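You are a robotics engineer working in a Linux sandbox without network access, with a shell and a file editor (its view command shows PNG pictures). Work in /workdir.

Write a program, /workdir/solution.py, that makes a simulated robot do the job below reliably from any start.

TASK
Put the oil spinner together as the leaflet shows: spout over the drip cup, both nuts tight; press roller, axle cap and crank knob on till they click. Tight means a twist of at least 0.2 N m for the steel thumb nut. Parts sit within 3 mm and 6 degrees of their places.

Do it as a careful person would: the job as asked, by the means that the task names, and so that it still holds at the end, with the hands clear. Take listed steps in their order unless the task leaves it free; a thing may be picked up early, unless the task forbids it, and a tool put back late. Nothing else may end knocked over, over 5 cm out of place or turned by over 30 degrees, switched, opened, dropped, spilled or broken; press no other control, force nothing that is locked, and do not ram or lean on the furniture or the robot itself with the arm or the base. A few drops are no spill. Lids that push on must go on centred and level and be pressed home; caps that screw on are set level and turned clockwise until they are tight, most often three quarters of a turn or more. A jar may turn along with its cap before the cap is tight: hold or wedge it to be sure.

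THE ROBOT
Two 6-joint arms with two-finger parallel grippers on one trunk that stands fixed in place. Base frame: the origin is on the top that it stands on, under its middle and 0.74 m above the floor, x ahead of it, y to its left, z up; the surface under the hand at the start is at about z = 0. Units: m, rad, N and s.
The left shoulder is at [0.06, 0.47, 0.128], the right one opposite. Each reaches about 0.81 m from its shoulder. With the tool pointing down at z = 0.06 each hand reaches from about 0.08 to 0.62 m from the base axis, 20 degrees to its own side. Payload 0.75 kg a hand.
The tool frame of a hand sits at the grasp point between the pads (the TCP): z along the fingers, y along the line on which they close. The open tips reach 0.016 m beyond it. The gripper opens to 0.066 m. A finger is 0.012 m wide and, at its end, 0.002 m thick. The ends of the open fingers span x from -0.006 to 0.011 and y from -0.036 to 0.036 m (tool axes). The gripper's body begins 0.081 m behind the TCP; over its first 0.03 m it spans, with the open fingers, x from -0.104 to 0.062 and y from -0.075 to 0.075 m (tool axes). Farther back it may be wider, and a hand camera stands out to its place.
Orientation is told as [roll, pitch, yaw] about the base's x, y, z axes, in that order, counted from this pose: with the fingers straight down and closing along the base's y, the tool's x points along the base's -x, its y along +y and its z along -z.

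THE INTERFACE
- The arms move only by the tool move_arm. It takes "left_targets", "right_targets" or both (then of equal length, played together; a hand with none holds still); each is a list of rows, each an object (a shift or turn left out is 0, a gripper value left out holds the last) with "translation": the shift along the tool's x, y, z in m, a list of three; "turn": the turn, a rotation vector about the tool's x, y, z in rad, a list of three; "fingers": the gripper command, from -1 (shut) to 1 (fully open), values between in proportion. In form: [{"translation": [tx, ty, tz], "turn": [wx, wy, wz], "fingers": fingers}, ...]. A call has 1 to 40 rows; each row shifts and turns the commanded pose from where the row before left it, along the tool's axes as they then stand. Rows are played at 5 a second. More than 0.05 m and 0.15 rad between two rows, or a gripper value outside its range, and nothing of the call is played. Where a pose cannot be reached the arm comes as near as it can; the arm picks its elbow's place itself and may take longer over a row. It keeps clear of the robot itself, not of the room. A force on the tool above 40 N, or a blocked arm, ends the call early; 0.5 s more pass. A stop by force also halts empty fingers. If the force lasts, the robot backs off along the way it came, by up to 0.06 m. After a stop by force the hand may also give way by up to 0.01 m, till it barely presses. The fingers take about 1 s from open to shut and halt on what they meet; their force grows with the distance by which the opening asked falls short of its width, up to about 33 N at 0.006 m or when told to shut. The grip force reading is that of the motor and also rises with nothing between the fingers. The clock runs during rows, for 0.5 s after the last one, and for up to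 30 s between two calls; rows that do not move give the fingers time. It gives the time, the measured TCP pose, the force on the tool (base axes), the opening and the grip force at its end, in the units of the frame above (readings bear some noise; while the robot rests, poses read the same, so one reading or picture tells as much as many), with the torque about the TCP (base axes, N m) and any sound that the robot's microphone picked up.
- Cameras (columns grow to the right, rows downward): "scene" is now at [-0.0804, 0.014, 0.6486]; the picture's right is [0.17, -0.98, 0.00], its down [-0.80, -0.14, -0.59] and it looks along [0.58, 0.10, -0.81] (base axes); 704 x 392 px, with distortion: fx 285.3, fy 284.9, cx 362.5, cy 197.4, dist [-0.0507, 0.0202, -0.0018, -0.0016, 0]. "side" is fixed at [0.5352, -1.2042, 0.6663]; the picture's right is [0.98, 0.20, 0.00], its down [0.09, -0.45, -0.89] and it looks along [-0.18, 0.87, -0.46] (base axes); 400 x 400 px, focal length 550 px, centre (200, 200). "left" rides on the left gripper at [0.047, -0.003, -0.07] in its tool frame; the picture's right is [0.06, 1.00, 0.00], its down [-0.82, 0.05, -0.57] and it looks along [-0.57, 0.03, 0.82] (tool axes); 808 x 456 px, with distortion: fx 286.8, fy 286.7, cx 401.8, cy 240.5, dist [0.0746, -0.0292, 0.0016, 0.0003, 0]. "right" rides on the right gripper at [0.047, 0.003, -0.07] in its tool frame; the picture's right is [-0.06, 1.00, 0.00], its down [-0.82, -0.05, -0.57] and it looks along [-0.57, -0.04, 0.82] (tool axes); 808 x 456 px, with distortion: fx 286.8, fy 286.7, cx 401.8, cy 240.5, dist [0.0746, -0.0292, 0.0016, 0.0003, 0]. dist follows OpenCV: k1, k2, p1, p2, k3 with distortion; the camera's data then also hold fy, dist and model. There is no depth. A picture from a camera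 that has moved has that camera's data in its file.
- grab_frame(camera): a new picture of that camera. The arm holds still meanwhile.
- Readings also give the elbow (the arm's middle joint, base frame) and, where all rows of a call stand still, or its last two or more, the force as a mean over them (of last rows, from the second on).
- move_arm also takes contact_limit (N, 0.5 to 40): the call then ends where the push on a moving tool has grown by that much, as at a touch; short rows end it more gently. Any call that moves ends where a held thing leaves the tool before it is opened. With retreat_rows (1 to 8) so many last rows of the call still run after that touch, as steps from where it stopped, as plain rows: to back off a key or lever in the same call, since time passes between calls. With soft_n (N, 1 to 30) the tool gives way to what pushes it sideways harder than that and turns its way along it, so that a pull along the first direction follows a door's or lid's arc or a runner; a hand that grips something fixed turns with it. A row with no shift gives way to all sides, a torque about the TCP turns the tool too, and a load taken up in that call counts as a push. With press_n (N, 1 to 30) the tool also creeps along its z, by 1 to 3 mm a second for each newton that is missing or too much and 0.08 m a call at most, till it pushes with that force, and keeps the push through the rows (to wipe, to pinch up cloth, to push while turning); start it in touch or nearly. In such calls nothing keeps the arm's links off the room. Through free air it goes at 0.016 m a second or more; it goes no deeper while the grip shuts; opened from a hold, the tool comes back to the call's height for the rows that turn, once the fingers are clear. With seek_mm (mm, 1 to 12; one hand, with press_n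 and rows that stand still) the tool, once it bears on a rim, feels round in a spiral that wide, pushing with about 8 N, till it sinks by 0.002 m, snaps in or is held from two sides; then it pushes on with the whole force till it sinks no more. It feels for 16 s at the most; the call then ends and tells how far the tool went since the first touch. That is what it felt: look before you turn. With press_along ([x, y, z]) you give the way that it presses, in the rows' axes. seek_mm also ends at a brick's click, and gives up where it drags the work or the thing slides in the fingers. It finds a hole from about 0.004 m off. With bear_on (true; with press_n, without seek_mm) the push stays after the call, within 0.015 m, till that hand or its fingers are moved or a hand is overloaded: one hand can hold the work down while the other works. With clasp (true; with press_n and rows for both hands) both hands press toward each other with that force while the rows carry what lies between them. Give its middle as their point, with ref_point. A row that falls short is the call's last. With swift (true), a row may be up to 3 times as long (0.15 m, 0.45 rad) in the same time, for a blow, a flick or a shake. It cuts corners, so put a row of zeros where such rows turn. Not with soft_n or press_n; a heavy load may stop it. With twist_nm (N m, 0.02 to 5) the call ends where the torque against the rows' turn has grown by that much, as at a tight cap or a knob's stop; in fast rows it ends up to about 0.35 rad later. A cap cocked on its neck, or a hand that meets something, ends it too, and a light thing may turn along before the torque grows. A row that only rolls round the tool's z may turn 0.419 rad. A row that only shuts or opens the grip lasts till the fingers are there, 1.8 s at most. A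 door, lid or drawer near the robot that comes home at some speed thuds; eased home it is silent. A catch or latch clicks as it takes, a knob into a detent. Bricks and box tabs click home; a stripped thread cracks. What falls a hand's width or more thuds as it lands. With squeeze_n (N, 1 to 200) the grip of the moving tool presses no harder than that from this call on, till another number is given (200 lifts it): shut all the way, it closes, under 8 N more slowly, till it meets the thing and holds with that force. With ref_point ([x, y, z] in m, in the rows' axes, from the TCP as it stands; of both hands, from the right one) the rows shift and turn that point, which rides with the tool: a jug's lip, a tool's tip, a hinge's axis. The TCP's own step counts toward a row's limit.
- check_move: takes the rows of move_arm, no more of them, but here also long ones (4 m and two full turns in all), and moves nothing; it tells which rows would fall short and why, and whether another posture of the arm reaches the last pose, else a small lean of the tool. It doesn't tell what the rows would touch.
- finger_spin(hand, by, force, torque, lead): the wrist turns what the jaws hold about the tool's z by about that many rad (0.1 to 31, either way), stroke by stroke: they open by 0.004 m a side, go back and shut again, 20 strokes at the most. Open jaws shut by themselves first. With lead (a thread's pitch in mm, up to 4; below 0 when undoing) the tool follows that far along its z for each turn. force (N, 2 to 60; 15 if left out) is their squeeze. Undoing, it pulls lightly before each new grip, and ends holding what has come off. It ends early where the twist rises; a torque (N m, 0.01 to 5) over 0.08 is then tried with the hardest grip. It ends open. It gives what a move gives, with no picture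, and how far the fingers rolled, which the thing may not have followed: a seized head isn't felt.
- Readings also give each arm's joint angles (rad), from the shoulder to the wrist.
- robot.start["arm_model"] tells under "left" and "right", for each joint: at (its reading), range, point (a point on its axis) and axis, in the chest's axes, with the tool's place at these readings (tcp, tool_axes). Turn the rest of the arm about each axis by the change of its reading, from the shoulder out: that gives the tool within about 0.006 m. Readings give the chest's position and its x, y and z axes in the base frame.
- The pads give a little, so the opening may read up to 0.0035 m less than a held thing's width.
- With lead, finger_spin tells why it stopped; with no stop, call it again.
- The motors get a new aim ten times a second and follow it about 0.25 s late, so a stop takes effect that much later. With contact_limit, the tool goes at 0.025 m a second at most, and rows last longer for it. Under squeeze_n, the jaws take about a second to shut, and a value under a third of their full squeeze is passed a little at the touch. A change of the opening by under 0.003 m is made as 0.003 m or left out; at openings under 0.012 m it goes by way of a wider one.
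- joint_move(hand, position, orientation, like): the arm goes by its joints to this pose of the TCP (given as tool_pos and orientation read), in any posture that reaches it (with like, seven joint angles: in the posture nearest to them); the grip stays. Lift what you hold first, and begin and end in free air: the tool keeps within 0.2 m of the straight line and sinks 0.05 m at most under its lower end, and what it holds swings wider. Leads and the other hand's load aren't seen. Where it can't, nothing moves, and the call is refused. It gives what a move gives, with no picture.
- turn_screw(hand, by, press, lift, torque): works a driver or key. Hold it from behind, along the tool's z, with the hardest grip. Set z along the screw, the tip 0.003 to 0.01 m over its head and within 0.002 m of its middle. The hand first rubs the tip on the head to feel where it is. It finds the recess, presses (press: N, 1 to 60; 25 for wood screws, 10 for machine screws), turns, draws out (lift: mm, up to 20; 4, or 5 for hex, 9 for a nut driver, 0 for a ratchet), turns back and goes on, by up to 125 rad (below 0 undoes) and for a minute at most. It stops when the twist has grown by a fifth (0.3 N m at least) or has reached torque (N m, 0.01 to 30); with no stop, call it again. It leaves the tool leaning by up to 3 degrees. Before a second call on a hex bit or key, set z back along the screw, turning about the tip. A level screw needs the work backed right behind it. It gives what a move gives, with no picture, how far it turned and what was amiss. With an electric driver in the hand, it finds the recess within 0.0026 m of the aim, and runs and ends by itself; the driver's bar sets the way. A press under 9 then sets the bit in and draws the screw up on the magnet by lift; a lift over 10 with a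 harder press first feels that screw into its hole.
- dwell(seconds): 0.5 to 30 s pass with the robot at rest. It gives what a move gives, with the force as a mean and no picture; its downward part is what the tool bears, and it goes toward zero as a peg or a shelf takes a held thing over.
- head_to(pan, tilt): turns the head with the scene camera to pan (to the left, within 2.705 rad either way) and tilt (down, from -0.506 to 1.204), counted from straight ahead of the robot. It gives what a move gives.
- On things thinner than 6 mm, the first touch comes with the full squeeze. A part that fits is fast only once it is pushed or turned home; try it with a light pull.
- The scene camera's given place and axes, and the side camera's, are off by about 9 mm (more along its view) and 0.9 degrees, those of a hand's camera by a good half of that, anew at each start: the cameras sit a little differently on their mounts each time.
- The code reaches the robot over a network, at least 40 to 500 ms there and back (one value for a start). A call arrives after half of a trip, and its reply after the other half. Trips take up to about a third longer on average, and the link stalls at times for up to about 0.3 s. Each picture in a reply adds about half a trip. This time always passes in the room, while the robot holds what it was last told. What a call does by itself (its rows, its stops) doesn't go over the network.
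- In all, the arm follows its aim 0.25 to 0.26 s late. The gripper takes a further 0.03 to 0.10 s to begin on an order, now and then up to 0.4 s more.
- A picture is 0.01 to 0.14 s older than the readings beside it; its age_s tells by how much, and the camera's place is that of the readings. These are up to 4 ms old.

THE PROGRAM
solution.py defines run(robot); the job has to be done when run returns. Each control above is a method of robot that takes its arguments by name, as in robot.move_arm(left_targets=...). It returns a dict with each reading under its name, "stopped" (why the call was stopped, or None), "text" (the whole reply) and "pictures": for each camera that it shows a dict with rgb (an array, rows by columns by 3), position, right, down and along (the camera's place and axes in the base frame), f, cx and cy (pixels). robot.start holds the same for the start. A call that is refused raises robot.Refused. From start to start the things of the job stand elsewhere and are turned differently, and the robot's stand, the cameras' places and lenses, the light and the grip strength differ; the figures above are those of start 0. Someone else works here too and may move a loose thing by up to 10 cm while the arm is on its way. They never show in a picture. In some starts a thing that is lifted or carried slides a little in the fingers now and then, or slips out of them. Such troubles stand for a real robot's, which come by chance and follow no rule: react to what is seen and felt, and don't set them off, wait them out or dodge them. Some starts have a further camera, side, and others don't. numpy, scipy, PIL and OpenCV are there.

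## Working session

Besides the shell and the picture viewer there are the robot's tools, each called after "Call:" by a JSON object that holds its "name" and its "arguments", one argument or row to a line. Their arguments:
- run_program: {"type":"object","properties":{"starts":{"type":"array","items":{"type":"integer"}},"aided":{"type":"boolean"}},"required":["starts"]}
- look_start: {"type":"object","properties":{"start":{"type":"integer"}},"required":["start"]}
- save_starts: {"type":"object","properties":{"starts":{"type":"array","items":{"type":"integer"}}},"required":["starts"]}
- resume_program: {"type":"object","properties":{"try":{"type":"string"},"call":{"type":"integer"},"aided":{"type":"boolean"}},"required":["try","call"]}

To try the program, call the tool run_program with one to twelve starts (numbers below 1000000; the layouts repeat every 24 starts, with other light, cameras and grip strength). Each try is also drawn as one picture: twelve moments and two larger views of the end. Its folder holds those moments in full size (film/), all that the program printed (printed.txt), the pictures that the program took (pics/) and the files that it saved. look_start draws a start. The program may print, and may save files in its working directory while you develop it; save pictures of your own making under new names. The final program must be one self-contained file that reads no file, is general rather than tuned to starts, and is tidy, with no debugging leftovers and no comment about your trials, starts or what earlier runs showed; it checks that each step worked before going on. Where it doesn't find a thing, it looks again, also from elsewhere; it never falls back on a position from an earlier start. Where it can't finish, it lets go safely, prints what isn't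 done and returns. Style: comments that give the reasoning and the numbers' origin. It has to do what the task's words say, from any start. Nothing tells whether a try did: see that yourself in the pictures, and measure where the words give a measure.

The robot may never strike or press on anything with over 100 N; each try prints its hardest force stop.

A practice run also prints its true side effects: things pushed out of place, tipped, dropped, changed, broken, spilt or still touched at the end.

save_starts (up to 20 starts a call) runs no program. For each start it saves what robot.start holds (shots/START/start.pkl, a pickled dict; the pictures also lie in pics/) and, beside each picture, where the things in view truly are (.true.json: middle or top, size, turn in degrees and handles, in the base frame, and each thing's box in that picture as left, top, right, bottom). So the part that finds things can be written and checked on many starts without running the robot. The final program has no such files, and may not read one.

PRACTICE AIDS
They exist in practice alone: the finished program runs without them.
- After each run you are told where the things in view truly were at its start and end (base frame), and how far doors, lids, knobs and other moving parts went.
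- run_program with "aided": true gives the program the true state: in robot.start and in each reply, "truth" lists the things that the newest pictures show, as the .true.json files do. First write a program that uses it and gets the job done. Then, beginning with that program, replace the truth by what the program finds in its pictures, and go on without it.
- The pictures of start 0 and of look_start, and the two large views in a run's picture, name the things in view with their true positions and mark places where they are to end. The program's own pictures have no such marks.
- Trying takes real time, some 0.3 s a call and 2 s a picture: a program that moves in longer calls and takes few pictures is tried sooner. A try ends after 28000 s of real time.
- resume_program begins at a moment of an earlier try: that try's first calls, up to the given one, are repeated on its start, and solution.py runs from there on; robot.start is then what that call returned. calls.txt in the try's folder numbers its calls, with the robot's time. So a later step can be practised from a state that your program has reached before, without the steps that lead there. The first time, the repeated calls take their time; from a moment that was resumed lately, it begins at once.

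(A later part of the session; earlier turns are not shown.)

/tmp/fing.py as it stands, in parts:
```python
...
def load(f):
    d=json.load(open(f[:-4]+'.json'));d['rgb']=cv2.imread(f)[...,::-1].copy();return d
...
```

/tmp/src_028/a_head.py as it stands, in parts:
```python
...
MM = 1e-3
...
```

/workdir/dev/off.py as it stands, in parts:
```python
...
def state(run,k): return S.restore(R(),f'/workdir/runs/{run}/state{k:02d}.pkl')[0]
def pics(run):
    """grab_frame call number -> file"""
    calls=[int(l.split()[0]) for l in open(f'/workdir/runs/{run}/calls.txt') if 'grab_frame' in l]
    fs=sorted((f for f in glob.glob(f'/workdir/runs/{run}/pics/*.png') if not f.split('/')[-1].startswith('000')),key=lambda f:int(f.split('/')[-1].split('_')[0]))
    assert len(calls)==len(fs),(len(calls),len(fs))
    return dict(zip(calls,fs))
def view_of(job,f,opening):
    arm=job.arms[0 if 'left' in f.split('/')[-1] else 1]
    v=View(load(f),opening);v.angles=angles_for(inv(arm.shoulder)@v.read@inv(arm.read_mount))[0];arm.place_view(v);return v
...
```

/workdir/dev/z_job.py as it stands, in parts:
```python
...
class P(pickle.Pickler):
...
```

```bash
cd /workdir && cat src/f_plan.py; cat dev/off.py dev/sum.sh dev/st.sh
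```

```text
# ---------------------------------------------------------------- room to move

class Hull:
    """A convex piece of the hand or its load, in the tool's frame."""

    def __init__(self, corners):
        self.corners = corners
        self.planes = np.unique(ConvexHull(corners).equations.round(6), axis=0).astype(np.float32)

    @classmethod
    def tapered(cls, *sections):
        """From cross-sections (z, x from, x to, y from, y to), in mm."""
        return cls(np.array([(x, y, z) for z, *sides in sections for x, y in box(*sides)]) * MM)

    @classmethod
    def round_load(cls, part, grip):
        """An upright prism round a part, which sits at grip in the tool's frame."""
        plan = part.body.cloud[:, :2]
        plan = np.unique(plan[(plan @ ring(1, 0, 16)[0][:, :2].T).argmax(0)], axis=0)
        return cls(apply(grip, np.vstack([np.c_[plan, np.full(len(plan), z)] for z in (0, part.height)])))

    def distance(self, points):
        return (points @ self.planes[:, :3].T + self.planes[:, 3]).max(-1)


# From the gripper's given sizes and its pictures. A finger's y counts outwards from its pad.
FINGERTIP = Hull.tapered((15.5, -2, 11.5, 0, 2.5), (-32, -22, 22, 0, 24))
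FINGER_ROOT = Hull.tapered((-32, -22, 22, 0, 24), (-48, -28, 40, 0, 42), (-81, -38, 55, 0, 42))
GRIPPER = [Hull.tapered((-81, -45, 62, -75, 75), (-125, -45, 62, -75, 75)),       # rail
           Hull.tapered((-81, -104, -30, -30, 30), (-150, -104, -30, -30, 30)),   # the bracket beside it
           Hull.tapered((-125, -45, 45, -45, 45), (-240, -45, 45, -45, 45))]      # wrist
FOREARM_RADIUS = 40 * MM
FAR_ENOUGH = 30 * MM    # gaps are not told apart beyond this
SLIM = 4 * MM           # the fingertips' place is known that much better than the rest of the hand's

# The robot's own standing parts, measured in the pictures: the mast, which leans back, and the arms' feet.
# An arm keeps some 25 mm off its own foot, so the feet are taken to be as wide as the plates under them.
ROBOT = Body(Tube(52, 0, 85), Tube(32, 60, 400, turn=spin(Y, -20 * DEG), at=(20, 0, 0)),
             *[Tube(105, 0, 170, at=(60, y, 0)) for y in (-470, 470)])


def hand_gap(poses, opening, points, load=None):
    """The least distance from the hand, and its load, to any of the points, for each tool pose."""
    hulls = [FINGERTIP, FINGER_ROOT, *GRIPPER] + ([load] if load else [])
    corners = np.vstack([hull.corners for hull in hulls] + [(0, -0.075, 0)])
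    low, high = corners.min(0) - FAR_ENOUGH, corners.max(0) + FAR_ENOUGH
    gaps = np.full(len(poses), FAR_ENOUGH)
    for first in range(0, len(poses), 32):
        some = poses[first:first + 32]
        bounds = apply(some, corners).reshape(-1, 3)
        near = points[((points > bounds.min(0) - FAR_ENOUGH) & (points < bounds.max(0) + FAR_ENOUGH)).all(1)]
        local = apply(inv(some), near).astype(np.float32)
        inside = ((local > low) & (local < high)).all(-1)
        local = local[inside]
        mirrored = np.c_[local[:, X], abs(local[:, Y]) - np.float32(opening / 2), local[:, Z]]
        distances = np.full(inside.shape, FAR_ENOUGH)
        distances[inside] = np.min([FINGERTIP.distance(mirrored) + SLIM, FINGER_ROOT.distance(mirrored)]
                                   + [hull.distance(local) for hull in hulls[2:]], axis=0)
        gaps[first:first + 32] = distances.min(1, initial=FAR_ENOUGH)
    return gaps


def hand_corners(opening, load=None):
    """The corners of the fingertips, and those of all the rest."""
    tips, roots = (np.vstack([(hull.corners + [0, opening / 2, 0]) * [1, side, 1] for side in (-1, 1)])
                   for hull in (FINGERTIP, FINGER_ROOT))
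    return tips, np.vstack([roots] + [hull.corners for hull in GRIPPER + ([load] if load else [])])


class Room:
    """What the hands have to keep clear of: points on things, the table and the wall behind the leaflet."""

    def __init__(self, points, wall, floor=0.0):
        self.points, self.wall, self.floor = points, wall, floor

    def above(self, floor):
        """The room for a hand that takes something from that level as it would from the table."""
        return Room(self.points[self.points[:, Z] > floor + 2 * MM], self.wall, floor)

    @cached_property
    def plan(self):
        return cKDTree(self.points[self.points[:, Z] < 0.15, :2])

    def gap(self, arm, angles, opening, load=None):
        """The distance to things and the wall, and the height of the lowest corner, for each set of angles."""
        elbow, wrist, tool = (arm.root @ pose for pose in links(angles + arm.zeros))
        tips, rest = (apply(tool, corners) for corners in hand_corners(opening, load))
        gaps = np.minimum(hand_gap(tool, opening, self.points, load),
                          self.wall - np.maximum(tips[..., X].max(1), rest[..., X].max(1)))
        forearm = np.linspace(elbow[:, :3, 3], wrist[:, :3, 3], 8)[2:]
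        gaps = np.minimum(gaps, self.tall_tree.query(forearm, distance_upper_bound=0.08)[0].min(0) - FOREARM_RADIUS)
        return gaps, np.minimum(tips[..., Z].min(1) + SLIM, rest[..., Z].min(1))

    @cached_property
    def tall_tree(self):
        return cKDTree(self.points[self.points[:, Z] > 0.08])

    def way(self, arm, goal, opening, load=None):
        """Stations (joint angles) of a short, free way to the goal, or None."""
        ends = np.array([arm.angles, goal])
        end_places = arm.pose_at(ends)[:, :3, 3]

        def leeway(angles):
            gaps, heights = self.gap(arm, angles, opening, load)
            return np.minimum(gaps, heights / 3)    # well above the table, where a small part may lie unseen

        def detours(end):
            pose = arm.pose_at(end)
            inward = unit((arm.root[:3, 3] - pose[:3, 3]) * [1, 1, 0])
            rise, pull = grid([0, 0.03, 0.06, 0.1, 0.15, 0.2], [0, 0.04, 0.09, 0.16])
            angles, spare = arm.solve(shift(pull * inward[X], pull * inward[Y], rise) @ pose)
            return [end] + list(angles[1:][spare[1:] > 0])

        def travel(start, end):
            return length((end - start) * [0.4, 0.4, 0.3, 0.15, 0.15, 0.08])

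        def free(start, end):
            key = start.tobytes() + end.tobytes()
            if key not in known:
                angles = np.linspace(start, end, int(travel(start, end) / 0.012) + 2)
                # The arm trails its path by up to 10 mm; near the ends it goes slowly and may pass closer.
                from_ends = length(arm.pose_at(angles)[:, None, :3, 3] - end_places)
                known[key] = (leeway(angles) >= np.minimum((at_ends - 2 * MM + 0.1 * from_ends).min(1), 18 * MM)).all()
            return known[key]

        known, at_ends = {}, leeway(ends)
        ways = [(ends[0], up, down, ends[1]) for up in detours(ends[0]) for down in detours(ends[1])]
        for stations in sorted(ways, key=lambda way: sum(map(travel, way, way[1:]))):
            if free(*stations[:2]) and free(*stations[2:]) and free(*stations[1:3]):
                return [stations[0]] + [b for a, b in zip(stations, stations[1:]) if travel(a, b) > 0]
        return None


# ---------------------------------------------------------------- grips and routes

TILTS = np.array([-40, -30, -20, -10, 0, 8, 15, 22, 30, 37, 45, 55]) * DEG   # positive lowers the camera's side
SIDE_TILTS = np.r_[70:181:15, 195:311:15] * DEG
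PLAY = 7 * MM       # between each open pad and the part
REGRIP = 10.0       # the price of setting a part down and taking it again; the other prices count against it


def open_for(part):
    return min(part.width * MM + 2 * PLAY, FULL_OPENING)


def pad_of(part):
    """The point of the tool that comes to lie between the pads on the part: 4 mm up from the fingertips."""
    return np.array([part.pad, 0, 11.5]) * MM


def lift_for(part):
    """From the grip up to where the fingertips are well above the part."""
    return max(part.height - part.floor * MM + 35 * MM, 55 * MM)


def grasps_of(part, tilts):
    """Tool frames in the part's frame, grips by tilts, and which of them the part's own shape allows."""
    hands = spin(Y, -tilts) @ DOWNWARD @ shift(*-pad_of(part))
    tips = apply(hands, FINGERTIP.corners[FINGERTIP.corners[:, Z] > 0])[..., Z]
    heights = np.select([np.cos(tilts) > 0.5, np.cos(tilts) < -0.5],
                        [part.floor * MM - tips.min(1), part.height - part.floor * MM - tips.max(1)], part.height / 2)
    x, y, heading = np.array(part.grips).T
    grasps = (shift(x * MM, y * MM) @ spin(Z, heading))[:, None] @ shift(z=heights) @ hands
    allowed = hand_gap(grasps.reshape(-1, 4, 4), open_for(part), part.body.cloud) > SLIM + 0.5 * MM
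    return grasps, allowed.reshape(grasps.shape[:2])


@dataclass
class Move:
    arm: Arm
    grasp: np.ndarray    # the tool in the part's frame as it is taken
    target: np.ndarray   # where the part is brought
    final: bool


@dataclass
class Stop:
    """A place where a part is taken or put down, with a price for each arm, grip and tilt."""

    pose: np.ndarray
    lift: float          # how far the hand goes straight up and down there
    room: Room
    prices: np.ndarray
    checked: np.ndarray  # for each arm, whether nearness is in the prices yet


class Router:
    """Finds the cheapest chain of grips that takes a part from where it lies to its goal.

    Prices are for lean, stretch and nearness to other things, and for being like a tool pose that has failed.
    A move costs the prices at both its ends. Nearness is slow to work out, so it is added only where it counts.
    """

    def __init__(self, arms, part, grasps, allowed, failed, slack=0.0):
        self.arms, self.part, self.grasps, self.allowed, self.failed = arms, part, grasps, allowed, failed
        self.slack = slack    # how much nearer to things than planned a hand may be once it holds the part

    @classmethod
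    def for_loose(cls, arms, thing, failed):
        return cls(arms, thing.part, *grasps_of(thing.part, np.r_[TILTS, SIDE_TILTS] if thing.lean else TILTS), failed)

    @classmethod
    def for_held(cls, arm, failed):
        """The grip is given, but a round part may still be put down at any heading."""
        grasps = (spin(Z, HEADINGS if arm.held.part.is_round else HEADINGS[:1]) @ inv(arm.held.pose))[:, None]
        return cls([arm], arm.held.part, grasps, np.ones(grasps.shape[:2], bool), failed, 3 * MM)

    def stop(self, pose, room, lift=None, extra=0.0):
        lift = lift or lift_for(self.part)
        tools = pose @ self.grasps
        usable = self.allowed & (abs(tools[..., Z, Y]) < 0.5) & (tools[..., Z, Z] < -0.45)
        tools, prices = tools[usable], np.full((len(self.arms),) + usable.shape, np.inf)
        tilt, roll = np.arctan2(-tools[:, Z, X], -tools[:, Z, Z]) / DEG, np.arcsin(tools[:, Z, Y]) / DEG
        tips, rest = (apply(tools, corners)[..., Z].min(1) - room.floor + self.slack
                      for corners in hand_corners(open_for(self.part)))
        common = (0.025 * abs(tilt) + 0.05 * np.maximum(-tilt, 0) + 0.3 * np.maximum(abs(roll) - 7, 0)
                  + np.where((tips > 0.3 * MM) & (rest > 6 * MM), 0, np.inf))
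        for other in self.failed:
            common += 6 * ((length(tools[:, :3, 3] - other[:3, 3]) < 0.03) & (np.einsum("nij,ij->n", tools[:, :3, :3], other[:3, :3]) > 2.8))
        for arm, own in zip(self.arms, prices):
            (angles, spare), spare_above = arm.solve(tools), arm.solve(shift(z=lift) @ tools)[1]
            spare = np.minimum(spare, spare_above)
            price = 0.5 * angles[:, 3] ** 2 + 0.15 * angles[:, 5] ** 2 + 60 * np.maximum(25 * MM - spare, 0)
            own[usable] = np.where(spare > 0, common + price, np.inf)
        return Stop(pose, lift, room, prices + extra, np.zeros(len(self.arms), bool))

    def check(self, stop, number):
        """Raises an arm's prices by how near its open hand comes to other things on its way down."""
        arm, usable = self.arms[number], np.isfinite(stop.prices[number])
        gaps, least = np.full(usable.sum(), FAR_ENOUGH), 6 * MM - self.slack
        for rise in span(0, stop.lift, 35 * MM):
            left = gaps > least
            if left.any():
                angles = arm.solve(shift(z=rise) @ stop.pose @ self.grasps[usable][left])[0]
                gaps[left] = np.minimum(gaps[left], stop.room.gap(arm, angles, open_for(self.part))[0])
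        stop.prices[number][usable] += np.where(gaps > least, 4 * np.maximum((22 * MM - gaps) / (16 * MM), 0) ** 2, np.inf)
        stop.checked[number] = True

    def cheapest_of(self, stops):
        """The stop, the grasp and the price that are best for a single taking or putting down."""
        while stops:
            stop = min(stops, key=lambda stop: stop.prices.min() + 0.5 * (not stop.checked.all()))
            arm, grip, tilt = np.unravel_index(stop.prices.argmin(), stop.prices.shape)
            if stop.checked[arm] or not np.isfinite(stop.prices.min()):
                return stop, self.grasps[grip, tilt], stop.prices.min()
            self.check(stop, arm)
        return None, None, np.inf

    def spots(self, room, leans):
        """Stops at free places on the table, the roomier the cheaper."""
        part, found = self.part, []
        x, y = grid(span(0.09, 0.45, 0.03), span(-0.39, 0.39, 0.03))
        for lean in leans:
            plan = apply(part.resting(lean), part.body.cloud)[:, :2]
            plan = plan[ConvexHull(plan).vertices]
            plan = np.vstack([np.linspace(a, b, 1 + int(length(b - a) / 0.02), endpoint=False)
                              for a, b in zip(plan, np.roll(plan, 1, 0))] + [(0, 0)])
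            yaws = HEADINGS[:1] if part.is_round and lean == UPRIGHT else HEADINGS[::2]
            for yaw in yaws:
                stands = shift(x, y) @ spin(Z, yaw)
                free = room.plan.query(apply(stands, np.c_[plan, np.zeros(len(plan))])[..., :2])[0].min(1)
                price = 30 * np.maximum(0.07 - free, 0)
                chosen, apart = [], 0.04 if len(yaws) == 1 else 0.08
                for k in np.argsort(price + 0.1 * abs(y)):
                    if free[k] > 18 * MM and all(np.hypot(x[k] - x[j], y[k] - y[j]) > apart for j in chosen):
                        chosen.append(k)
                found += [self.stop(stands[k] @ part.resting(lean), room, extra=price[k]) for k in chosen]
        return found

    def first_move(self, start, goal, direct=True):
        """The first move of the cheapest chain, or None. Without direct the chain has a stop on the table."""
        stops = [start, goal]
        chain, total = self.cheapest_chain(stops, 1) if direct else (None, np.inf)
        if total > REGRIP + 2:
            stops += self.spots(goal.room, self.part.rests if lean_of(start.pose) > LYING / 2 else [UPRIGHT])
            other, other_total = self.cheapest_chain(stops, 3)
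            chain, total = (other, other_total) if other_total < total else (chain, total)
        if chain is None:
            return None
        arm, kind, stop = chain[0]
        grip, tilt = ((start.prices[arm, :, kind].argmin(), kind) if self.part.is_round
                      else np.unravel_index(kind, self.allowed.shape))
        note("chain", self.part.name, total, [(self.arms[a].side, k) for a, k, _ in chain])
        return Move(self.arms[arm], self.grasps[grip, tilt], stops[stop].pose, stop == 1)

    def cheapest_chain(self, stops, most):
        """The cheapest chain from the first stop to the second, as [(arm, kind of grasp, stop)], and its price.

        It has one move if most is 1, else from two up to most.
        """
        while True:
            # A round part may be put down at another heading, so only the tilt has to match at both ends.
            prices = np.array([(stop.prices.min(1) if self.part.is_round else stop.prices.reshape(len(self.arms), -1))
                               + 0.5 * ~stop.checked[:, None] for stop in stops]).reshape(len(stops), -1)
            reached, history, best = np.r_[0, np.full(len(stops) - 1, np.inf)], [], (np.inf, 0)
            for count in range(1, most + 1):
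                taken = reached[:, None] + prices
                put = taken.min(0) + prices
                history.append((taken.argmin(0), put.argmin(1)))
                reached = put.min(1)
                if (count > 1 or most == 1) and reached[1] < best[0]:
                    best = (reached[1], count)
                reached[:2] = np.inf
                reached += REGRIP
            if best[1] == 0:
                return None, np.inf
            chain, stop, unchecked = [], 1, set()
            for source, way in history[best[1] - 1::-1]:
                arm, kind = divmod(way[stop], prices.shape[1] // len(self.arms))
                chain.insert(0, (arm, kind, stop))
                unchecked |= {(end, arm) for end in (stop, source[way[stop]]) if not stops[end].checked[arm]}
                stop = source[way[stop]]
            if not unchecked:
                return chain, best[0]
            for stop, arm in unchecked:
                self.check(stops[stop], arm)


def free_arc(arm, room, axis, grasp, opening):
    """The widest range of headings (high, low) through which the hand can go round an upright axis at that grasp."""
    headings = np.arange(0, 720, 4) * DEG
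    angles, spare = arm.solve(axis @ spin(Z, headings) @ grasp)
    usable = (spare > 3 * MM) & (abs(angles[:, 3]) < 1.3) & (abs(angles[:, 5]) < 2.7)
    usable[:90][usable[:90]] = usable[90:][usable[90:]] = room.gap(arm, angles[:90][usable[:90]], opening)[0] > 9 * MM
    runs = np.split(np.arange(len(headings)), np.flatnonzero(~usable))
    widest = max(runs, key=len)
    return (headings[widest[-1]], headings[widest[1]]) if len(widest) > 1 else (0.0, 0.0)


"""Offline helpers: load a run's state and pictures."""
import sys,json,glob,re,os,pickle;sys.path.insert(0,'/workdir')
os.chdir('/tmp')
import solution as S
from solution import *
U6=np.repeat([DEG,MM],3)
def load(f):
    d=json.load(open(f[:-4]+'.json'));d['rgb']=cv2.imread(f)[...,::-1].copy();return d
class R:
    start={};Refused=Exception
def state(run,k): return S.restore(R(),f'/workdir/runs/{run}/state{k:02d}.pkl')[0]
def pics(run):
    """grab_frame call number -> file"""
    calls=[int(l.split()[0]) for l in open(f'/workdir/runs/{run}/calls.txt') if 'grab_frame' in l]
    fs=sorted((f for f in glob.glob(f'/workdir/runs/{run}/pics/*.png') if not f.split('/')[-1].startswith('000')),key=lambda f:int(f.split('/')[-1].split('_')[0]))
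    assert len(calls)==len(fs),(len(calls),len(fs))
    return dict(zip(calls,fs))
def view_of(job,f,opening):
    arm=job.arms[0 if 'left' in f.split('/')[-1] else 1]
    v=View(load(f),opening);v.angles=angles_for(inv(arm.shoulder)@v.read@inv(arm.read_mount))[0];arm.place_view(v);return v
def draw(view,items,scale=2,gamma=0.7):
    im=cv2.resize(((view.rgb.clip(0,255)/255)**gamma*255).astype(np.uint8)[...,::-1],None,fx=scale,fy=scale,interpolation=cv2.INTER_CUBIC)
    for k,(body,pose,*o) in enumerate(items):
        for q in view.outline(body,pose,*o)[1]:
            cv2.circle(im,tuple(np.round((q+.5)*scale-.5).astype(int).tolist()),1,[(0,0,255),(0,255,0),(255,0,255)][k%3],-1)
    return im
#!/bin/bash
# sum.sh run-dirs: the remarkable lines of each log
for d in "$@"; do echo "## $d $(grep '==== step' $d/log.txt | tail -1)"; awk '/==== step/{st=$3} /MISHAP|JIGGLE|in2|BLOCKED|SLIPPED|FORK|NOT SEATED|BASE MOVED|wide|Traceback|Error|   >>/ && !/torque grew|heard/ {print "  s" st ": " substr($0,1,170)}' $d/log.txt; done
#!/bin/bash
# st.sh run step : the log of one step, shortened
awk -v s="$2" '/==== step/{p=($3==s)} p' runs/$1/log.txt | grep -v "^ *\[v0" | sed 's/ B \[[^]]*\] [-0-9.]* / /; s/  */ /g; s/\[ /[/g' | cut -c1-${3:-150}
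```

```bash
cd /workdir && ls runs | tail -8; ls runs/031* | head -30; grep -h "settled" runs/031*/*/log.txt runs/031*/log.txt 2>/dev/null | awk '{print int($2*4)/4}' | sort -n | uniq -c
```

```text
031_start5
031_start6
031_start7
031_start8
031_start9
032_start11
033_start5
034_start5
runs/031_start10:
calls.txt
film
film.png
hunt0330.pkl
log.txt
pics
printed.txt
solution.py
state00.pkl
state01.pkl
state02.pkl
state03.pkl
state04.pkl
state05.pkl
state06.pkl
state07.pkl
state08.pkl
state09.pkl
v0071_000.jpg
v0073_001.jpg
v0075_002.jpg
v0078_003.jpg
v0080_004.jpg
v0091_005.jpg
v0093_006.jpg
v0095_007.jpg
v0097_008.jpg
v0100_009.jpg
v0102_010.jpg
     16 0
     69 0.25
     62 0.5
      4 0.75
      5 1
      1 1.25
      1 1.75
      2 2
```

```bash
cd /workdir && for d in runs/031_start* runs/028_start* runs/029_start*; do for s in 8 9; do awk -v s=$s -v d=${d#runs/} '/==== step/{p=($3==s)} p&&/^stroke/{t+=$2;n++} p&&/^in /{i=$2} p&&/^settled/{se=$2} p&&/^base/&&!b{b=$2" "$3} END{printf "%s s%d turns %.2f strokes %d in %s settled %s base %s\n",d,s,t/6.283,n,i,se,b}' $d/log.txt; done; done 2>/dev/null | head -60; grep -B3 -A3 "^settled [12]" runs/031_start*/log.txt | grep -v "v0[0-9]*_" | cut -c1-150 | grep "settled\|^.*-in \|off" | head -40
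```

```text
031_start10 s8 turns 6.10 strokes 15 in -3.03 settled 0.40 base 0.77 128
031_start10 s9 turns 0.27 strokes 1 in -0.26 settled 2.13 base 0.50 6
031_start11 s8 turns 6.04 strokes 14 in -2.69 settled 0.59 base 0.75 89
031_start11 s9 turns 6.11 strokes 15 in -3.90 settled 0.38 base 0.72 81
031_start25 s8 turns 6.11 strokes 15 in -2.08 settled 0.68 base 0.91 89
031_start25 s9 turns 6.11 strokes 15 in -3.26 settled 0.27 base 0.68 88
031_start5 s8 turns 6.10 strokes 15 in -3.20 settled 0.44 base 0.79 134
031_start5 s9 turns 6.02 strokes 23 in -2.81 settled 0.59 base 0.86 29
031_start6 s8 turns 6.89 strokes 25 in -0.99 settled 0.46 base 0.85 102
031_start6 s9 turns 6.11 strokes 15 in -2.59 settled 0.70 base 0.65 96
031_start7 s8 turns 6.08 strokes 15 in -1.02 settled 0.60 base 0.70 83
031_start7 s9 turns 7.16 strokes 29 in -1.31 settled 0.55 base 0.92 49
031_start8 s8 turns 6.04 strokes 14 in -0.89 settled 0.73 base 0.87 98
031_start8 s9 turns 6.07 strokes 15 in -2.76 settled 0.35 base 0.61 111
031_start9 s8 turns 6.08 strokes 15 in -2.95 settled 0.43 base 0.79 99
031_start9 s9 turns 6.54 strokes 28 in -1.75 settled 0.12 base 0.76 50
028_start1 s8 turns 12.37 strokes 32 in -2.71 settled 0.40 base 0.91 98
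028_start1 s9 turns 0.00 strokes 0 in  settled  base 
028_start2 s8 turns 6.04 strokes 14 in -2.79 settled 0.41 base 0.88 100
028_start2 s9 turns 6.11 strokes 15 in -0.56 settled 0.73 base 0.68 115
028_start3 s8 turns 6.11 strokes 15 in -3.41 settled 0.35 base 0.90 93
028_start3 s9 turns 6.09 strokes 15 in -3.03 settled 0.40 base 0.66 100
028_start4 s8 turns 6.10 strokes 15 in -3.17 settled 0.46 base 0.92 110
028_start4 s9 turns 6.10 strokes 15 in -1.00 settled 0.23 base 0.59 61
029_start4 s8 turns 6.11 strokes 15 in -3.14 settled 0.45 base 0.91 108
029_start4 s9 turns 0.00 strokes 0 in  settled  base 
runs/031_start10/log.txt-   off [-0.05  0.03 -0.04  0.08 -0.98 69.07]
runs/031_start10/log.txt:settled 1.07 4.11
runs/031_start10/log.txt-in -6.79 [ 0.09 -0.01 -0.1   1.55 -0.15 53.21] [18.5, 19.3, 3.7]
runs/031_start10/log.txt-   off [-1.47 -1.01 -0.12  3.79 -8.38  8.44]
runs/031_start10/log.txt:settled 2.13 0.14
runs/031_start10/log.txt-in -0.26 [-0.01  0.22 -0.03  1.62 -2.89  2.34] [15.8, -21.2, 8.6]
runs/031_start11/log.txt-   off [-0.44 -0.22 -0.67 -3.87  4.45 21.39]
runs/031_start11/log.txt:settled 1.34 1.67
runs/031_start11/log.txt-in -8.54 [-0.07  0.06 -0.29 -0.95  1.67  4.46] [12.9, 23.4, 6.7]
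runs/031_start11/log.txt-   off [-0.9   0.07 -1.56 -1.   -4.64 14.83]
runs/031_start11/log.txt:settled 2.24 2.72
runs/031_start11/log.txt-in -7.33 [-0.09 -0.13 -0.61 -0.84 -0.96  0.67] [3.8, 7.6, 12.3]
runs/031_start25/log.txt-   off [ 0.78  0.42  0.15 -0.23  4.46 21.34]
runs/031_start25/log.txt:settled 1.09 5.03
runs/031_start25/log.txt-in -0.58 [ 0.25 -0.94  0.27  2.15  2.45 13.42] [4.1, -3.8, 11.0]
runs/031_start5/log.txt-   off [ 0.18  0.04  0.13 -1.45  0.27 31.3 ]
runs/031_start5/log.txt:settled 1.19 3.34
runs/031_start5/log.txt-in -10.55 [-0.1  -0.   -0.04 -0.79  0.51 15.45] [0.8, -3.1, 4.6]
runs/031_start9/log.txt-   off [ 0.37  0.08  0.52 -0.87  0.59 53.01]
runs/031_start9/log.txt:settled 1.06 5.90
runs/031_start9/log.txt-in -7.90 [-0.09 -0.31  0.12  0.15  0.5  39.6 ] [14.1, -15.5, 3.0]
runs/031_start9/log.txt-   off [-0.46  0.63 -0.25 -6.73  2.05 17.62]
runs/031_start9/log.txt:settled 1.95 1.08
runs/031_start9/log.txt-in -1.39 [-1.12 -0.14  0.16 -1.13  1.27  6.61] [2.2, -4.0, 11.2]
runs/031_start9/log.txt-   off [-1.95 -0.85 -0.19 -2.46  2.17 14.51]
runs/031_start9/log.txt:settled 1.11 2.58
runs/031_start9/log.txt-in -7.52 [-0.26  0.18  0.07 -0.24  0.2   0.48] [-4.8, 7.2, 4.4]
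```

```bash
cd /workdir && cat > dev/stats.py <<'E'
import sys,re,collections
keys=['BLOCKED','in2','JIGGLE','MISHAP','SLIPPED','FORK','BASE MOVED','NOT SEATED','RESETTLE']
tab=collections.defaultdict(lambda:collections.defaultdict(list))
for d in sys.argv[1:]:
    st=-1;c=collections.defaultdict(collections.Counter);seen=set()
    for l in open(d+'/log.txt'):
        if l.startswith('==== step'): st=int(l.split()[2]);continue
        seen.add(st)
        for k in keys:
            if l.startswith(k): c[st][k]+=1
    for s in range(-1,14):
        for k in keys: tab[s][k].append(c[s][k] if s in seen else None)
names='survey bush cup drum basket lid slv1 slv2 bar nut1 nut2 wheel roller cap knob'.split()
print(' '*7,*[f'{k[:len(sys.argv)-1]:{len(sys.argv)-1}s}' for k in keys])
for s in range(-1,14):
    print(f'{names[s+1]:7s}',*[''.join('_' if n is None else '.' if n==0 else str(min(n,9)) for n in tab[s][k]) for k in keys])
E
python dev/stats.py runs/028_start* runs/031_start*; ls -d runs/028_start* runs/031_start* | tr '\n' ' '
```

```text
        BLOCKED      in2          JIGGLE       MISHAP       SLIPPED      FORK         BASE MOVED   NOT SEATED   RESETTLE    
survey  ............ ............ ............ ...1........ ............ ............ ............ ............ ............
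bush    .9....1111.. ........1... ............ .1......1... .4......2... ............ ............ ............ ............
cup     ............ ............ ............ 11.......... ............ ............ ............ .1.......... ............
drum    ............ ............ ............ ..1......... 112111111111 ............ ............ ............ ............
basket  1........... ............ ............ ............ 1........... ............ ............ ............ ............
lid     ............ ............ ....2...25.. .......1.... ....1..1.... ............ ............ ............ ............
slv1    ......3..... ............ ............ ............ ............ ............ ............ ............ ............
slv2    1.2.4....2.1 ..........1. ....1....... ............ 1........... ............ ............ ............ ............
bar     ............ .......1.... .......8.2.1 13.2...1.... 11.511.1.1.. ............ ............ .1.......... ............
nut1    1........... ............ ............ 5...1....... 1........... ............ 1........... 2........... ............
nut2    _........... _........... _........... _...7......1 _...11...... _........... _11......... _...1....... _...........
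wheel   _..7_....... _..._....... _..._..1.... _..._....... _..._....... _..._....... _..._....... _..._....... _..._.......
roller  _..._.14.4.. _..._.11.1.. _..._....... _..._.1..... _..._.2..1.. _..._....... _..._....... _..._....... _..._.......
cap     _..._...34.1 _..._..1..1. _..._....... _..._......3 _..._......1 _..._....... _..._..1.... _..._....... _..._.......
knob    _119_.3952.. _..._..1.... _..._....... _..2_7.12..1 _..6_..411.. _..._....... _..._....... _..._....... _..._.......
runs/028_start1 runs/028_start2 runs/028_start3 runs/028_start4 runs/031_start10 runs/031_start11 runs/031_start25 runs/031_start5 runs/031_start6 runs/031_start7 runs/031_start8 runs/031_start9 
```

```bash
cd /workdir && python - <<'E'
import json,glob
f=sorted(glob.glob('shots/*/pics/*scene*.true.json')+glob.glob('shots/*/*.true.json'))[0]
d=json.load(open(f));d=d if isinstance(d,list) else d.get('things',d)
for t in d: print({k:v for k,v in t.items() if k in('name','size','foot_top_z')})
E
grep -A1 "^grip axle cap" runs/031_start*/log.txt | cut -c1-170; cat dev/pinset.py | head -40
```

```text
{'name': 'spinner base', 'size': [0.26, 0.202, 0.168], 'foot_top_z': [0.0, 0.168]}
{'name': 'drip cup', 'size': [0.05, 0.05, 0.028], 'foot_top_z': [0.0, 0.028]}
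{'name': 'bearing bush', 'size': [0.022, 0.022, 0.01], 'foot_top_z': [0.0, 0.01]}
{'name': 'spinner drum', 'size': [0.14, 0.166, 0.08], 'foot_top_z': [0.0, 0.08]}
{'name': 'spinner basket', 'size': [0.116, 0.116, 0.096], 'foot_top_z': [0.0, 0.096]}
{'name': 'spinner lid', 'size': [0.144, 0.144, 0.021], 'foot_top_z': [0.0, 0.021]}
{'name': 'spacer sleeve', 'size': [0.018, 0.018, 0.04], 'foot_top_z': [0.0, 0.04]}
{'name': 'spacer sleeve', 'size': [0.018, 0.018, 0.04], 'foot_top_z': [0.0, 0.04]}
{'name': 'bridge bar', 'size': [0.256, 0.036, 0.041], 'foot_top_z': [0.0, 0.041]}
{'name': 'hand wheel', 'size': [0.08, 0.08, 0.025], 'foot_top_z': [0.0, 0.025]}
{'name': 'steel thumb nut', 'size': [0.026, 0.026, 0.014], 'foot_top_z': [0.0, 0.014]}
{'name': 'steel thumb nut', 'size': [0.026, 0.026, 0.014], 'foot_top_z': [0.0, 0.014]}
{'name': 'drive roller', 'size': [0.022, 0.022, 0.018], 'foot_top_z': [0.0, 0.018]}
{'name': 'axle cap', 'size': [0.018, 0.018, 0.013], 'foot_top_z': [0.0, 0.013]}
{'name': 'crank knob', 'size': [0.018, 0.018, 0.036], 'foot_top_z': [0.0, 0.018]}
{'name': 'oil spinner leaflet', 'size': [0.42, 0.193, 0.265], 'foot_top_z': [0.0, 0.265]}
runs/031_start11/log.txt:grip axle cap 0.75 60 [-0.    0.    0.    0.76  0.06 -0.27] free 0.82 [ 0.15  1.43 -0.04  0.26  0.03 -0.9 ]
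runs/031_start11/log.txt-      [v0468_083]
--
runs/031_start25/log.txt:grip axle cap 0.87 45 [-0.    0.03  0.    0.86  0.2  -0.31] free 0.89 [-0.23  0.9   0.01  0.07  0.01 -0.15]
runs/031_start25/log.txt-      [v0524_089]
--
runs/031_start5/log.txt:grip axle cap 0.75 60 [ 0.   -0.05 -0.01 -0.55 -0.19 -0.33] free 0.83 [ 0.14  0.51 -0.01  0.71  0.21 -1.51]
runs/031_start5/log.txt-      [v0677_099]
--
runs/031_start6/log.txt:grip axle cap 0.95 39 [ 0.   -0.01 -0.    0.03  0.01 -0.16] free 0.97 [-0.04  0.12  0.01  0.32  0.08 -0.72]
runs/031_start6/log.txt-      [v0502_088]
--
runs/031_start7/log.txt:grip axle cap 0.53 57 [-0.    0.03  0.   -0.75  0.01  0.03] free 0.80 [-0.38  3.56  0.25 -0.08 -0.02  0.04]
runs/031_start7/log.txt-      [v0527_085]
--
runs/031_start8/log.txt:grip axle cap 0.82 45 [-0.    0.    0.01 -0.26  0.14 -0.08] free 0.89 [-0.26  2.83  0.12  0.37 -0.05 -0.94]
runs/031_start8/log.txt-      [v0478_077]
--
runs/031_start9/log.txt:grip axle cap 0.69 58 [ 0.    0.02 -0.    1.05 -0.06  0.08] free 0.81 [ 0.12  2.63 -0.06  0.08  0.03 -0.38]
runs/031_start9/log.txt-      [v0730_094]
"""Dataset of first hover views: (run, step, view, job, part middle as estimated, true part middle at hover, true final middle)"""
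exec(open('/workdir/dev/off.py').read())
def nums(s): return np.array([float(x) for x in re.findall(r'-?\d+\.?\d*',s)])
def room(l):
    c=nums(l[l.index('T ')+2:l.index('tilt')]);b=nums(l[l.index(' B ')+3:].split('inhand')[0])
    return c*MM,apply(shift(*b[:2])@spin(Z,b[2]*DEG)@shift(y=0.041),c*MM)
def pinset(runs):
    out=[]
    for run in runs:
        txt=open(f'/workdir/runs/{run}/log.txt').read().split('==== step ')[1:];P=pics(run)
        for blk in txt:
            k=int(blk.split()[0])
            if k in (1,2,7,14): continue
            L=blk.split('\n');offs=[i for i,l in enumerate(L) if l.startswith('   off')]
            if not offs or any('SLIPPED' in l or 'BASE MOVED' in l for l in L[:offs[0]]): continue
            i=offs[0];hand=[l for l in L[:i] if 'inhand' in l]
            if not hand or 'MISHAP' in '\n'.join(L[:i]): continue
            job=state(run,k);step=STEPS[k];call=int(re.search(r'v(\d+)',L[i-1]).group(1))
            c,true=room(hand[-1]);est=apply(job.base,c)-nums(hand[-1].split('inhand err')[1])*MM
            seat=job.base@job.seat_of(step)
            if length((est-seat[:3,3])[:2])>0.05: continue
            allT=[l for b in txt[txt.index(blk):txt.index(blk)+2] for l in b.split('\n') if l.startswith('      T ')]
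            own=[l for l in L if l.startswith('      T ')]
            fin=[room(l)[1] for l in (allT if step.part is NUT and k==8 else own) if 'inhand' not in l and length((room(l)[1]-true)[:2])<0.012 and room(l)[1][Z]<true[Z]-0.005]
            v=view_of(job,P[call],step.part.width*MM)
            out.append(dict(run=run,k=k,view=v,job=job,est=est,true=true,fin=fin[-1] if fin else None,seat=seat,blocked=blk.count('BLOCKED'),call=call,moved='BASE MOVED' in blk))
    return out
RUNS=[d.split('/')[-1] for d in sorted(glob.glob('/workdir/runs/028_*')+glob.glob('/workdir/runs/031_*')+glob.glob('/workdir/runs/026_*')+glob.glob('/workdir/runs/027_*'))]
```

```bash
cd /workdir && cat > /tmp/capv.py <<'E'
exec(open('/workdir/dev/off.py').read())
ims=[]
for run,call in (('031_start11',468),('031_start25',524),('031_start5',677),('031_start7',527),('031_start8',478),('031_start9',730)):
    job=state(run,12);P=pics(run);v=view_of(job,P[call],18*MM)
    im=((v.rgb.clip(0,255)/255)**0.8*255).astype(np.uint8)[...,::-1]
    raw=cv2.imread(P[call])
    ov=cv2.imread(glob.glob(f'/workdir/runs/{run}/v{call:04d}_*.jpg')[0])
    cx,cy=400,250
    a=cv2.resize(raw[cy-50:cy+50,cx-50:cx+50],(400,400),interpolation=cv2.INTER_CUBIC)
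    b=cv2.resize(ov[int((cy-50)*1.5):int((cy+50)*1.5),int((cx-50)*1.5):int((cx+50)*1.5)],(400,400),interpolation=cv2.INTER_CUBIC)
    ims.append(np.vstack([a,b]))
cv2.imwrite('/tmp/o.png',np.hstack(ims[:4]))
E
python /tmp/capv.py
```

```text
(no output)
```

View /tmp/o.png

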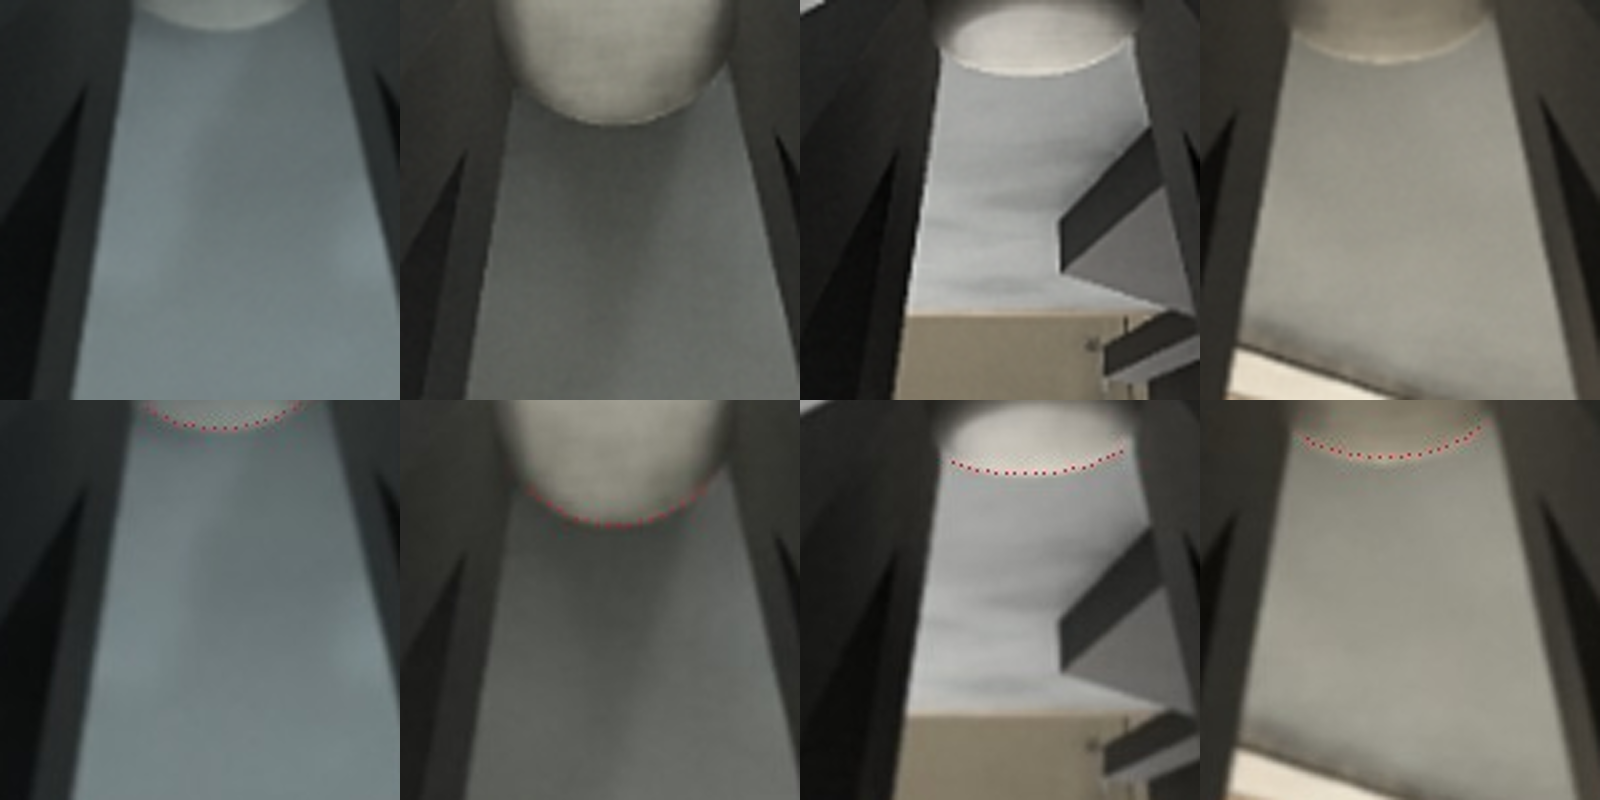

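```bash
cd /workdir && sed -i 's/cx,cy=400,250/cx,cy=400,188/' /tmp/capv.py && python /tmp/capv.py
```

```text
(no output)
```

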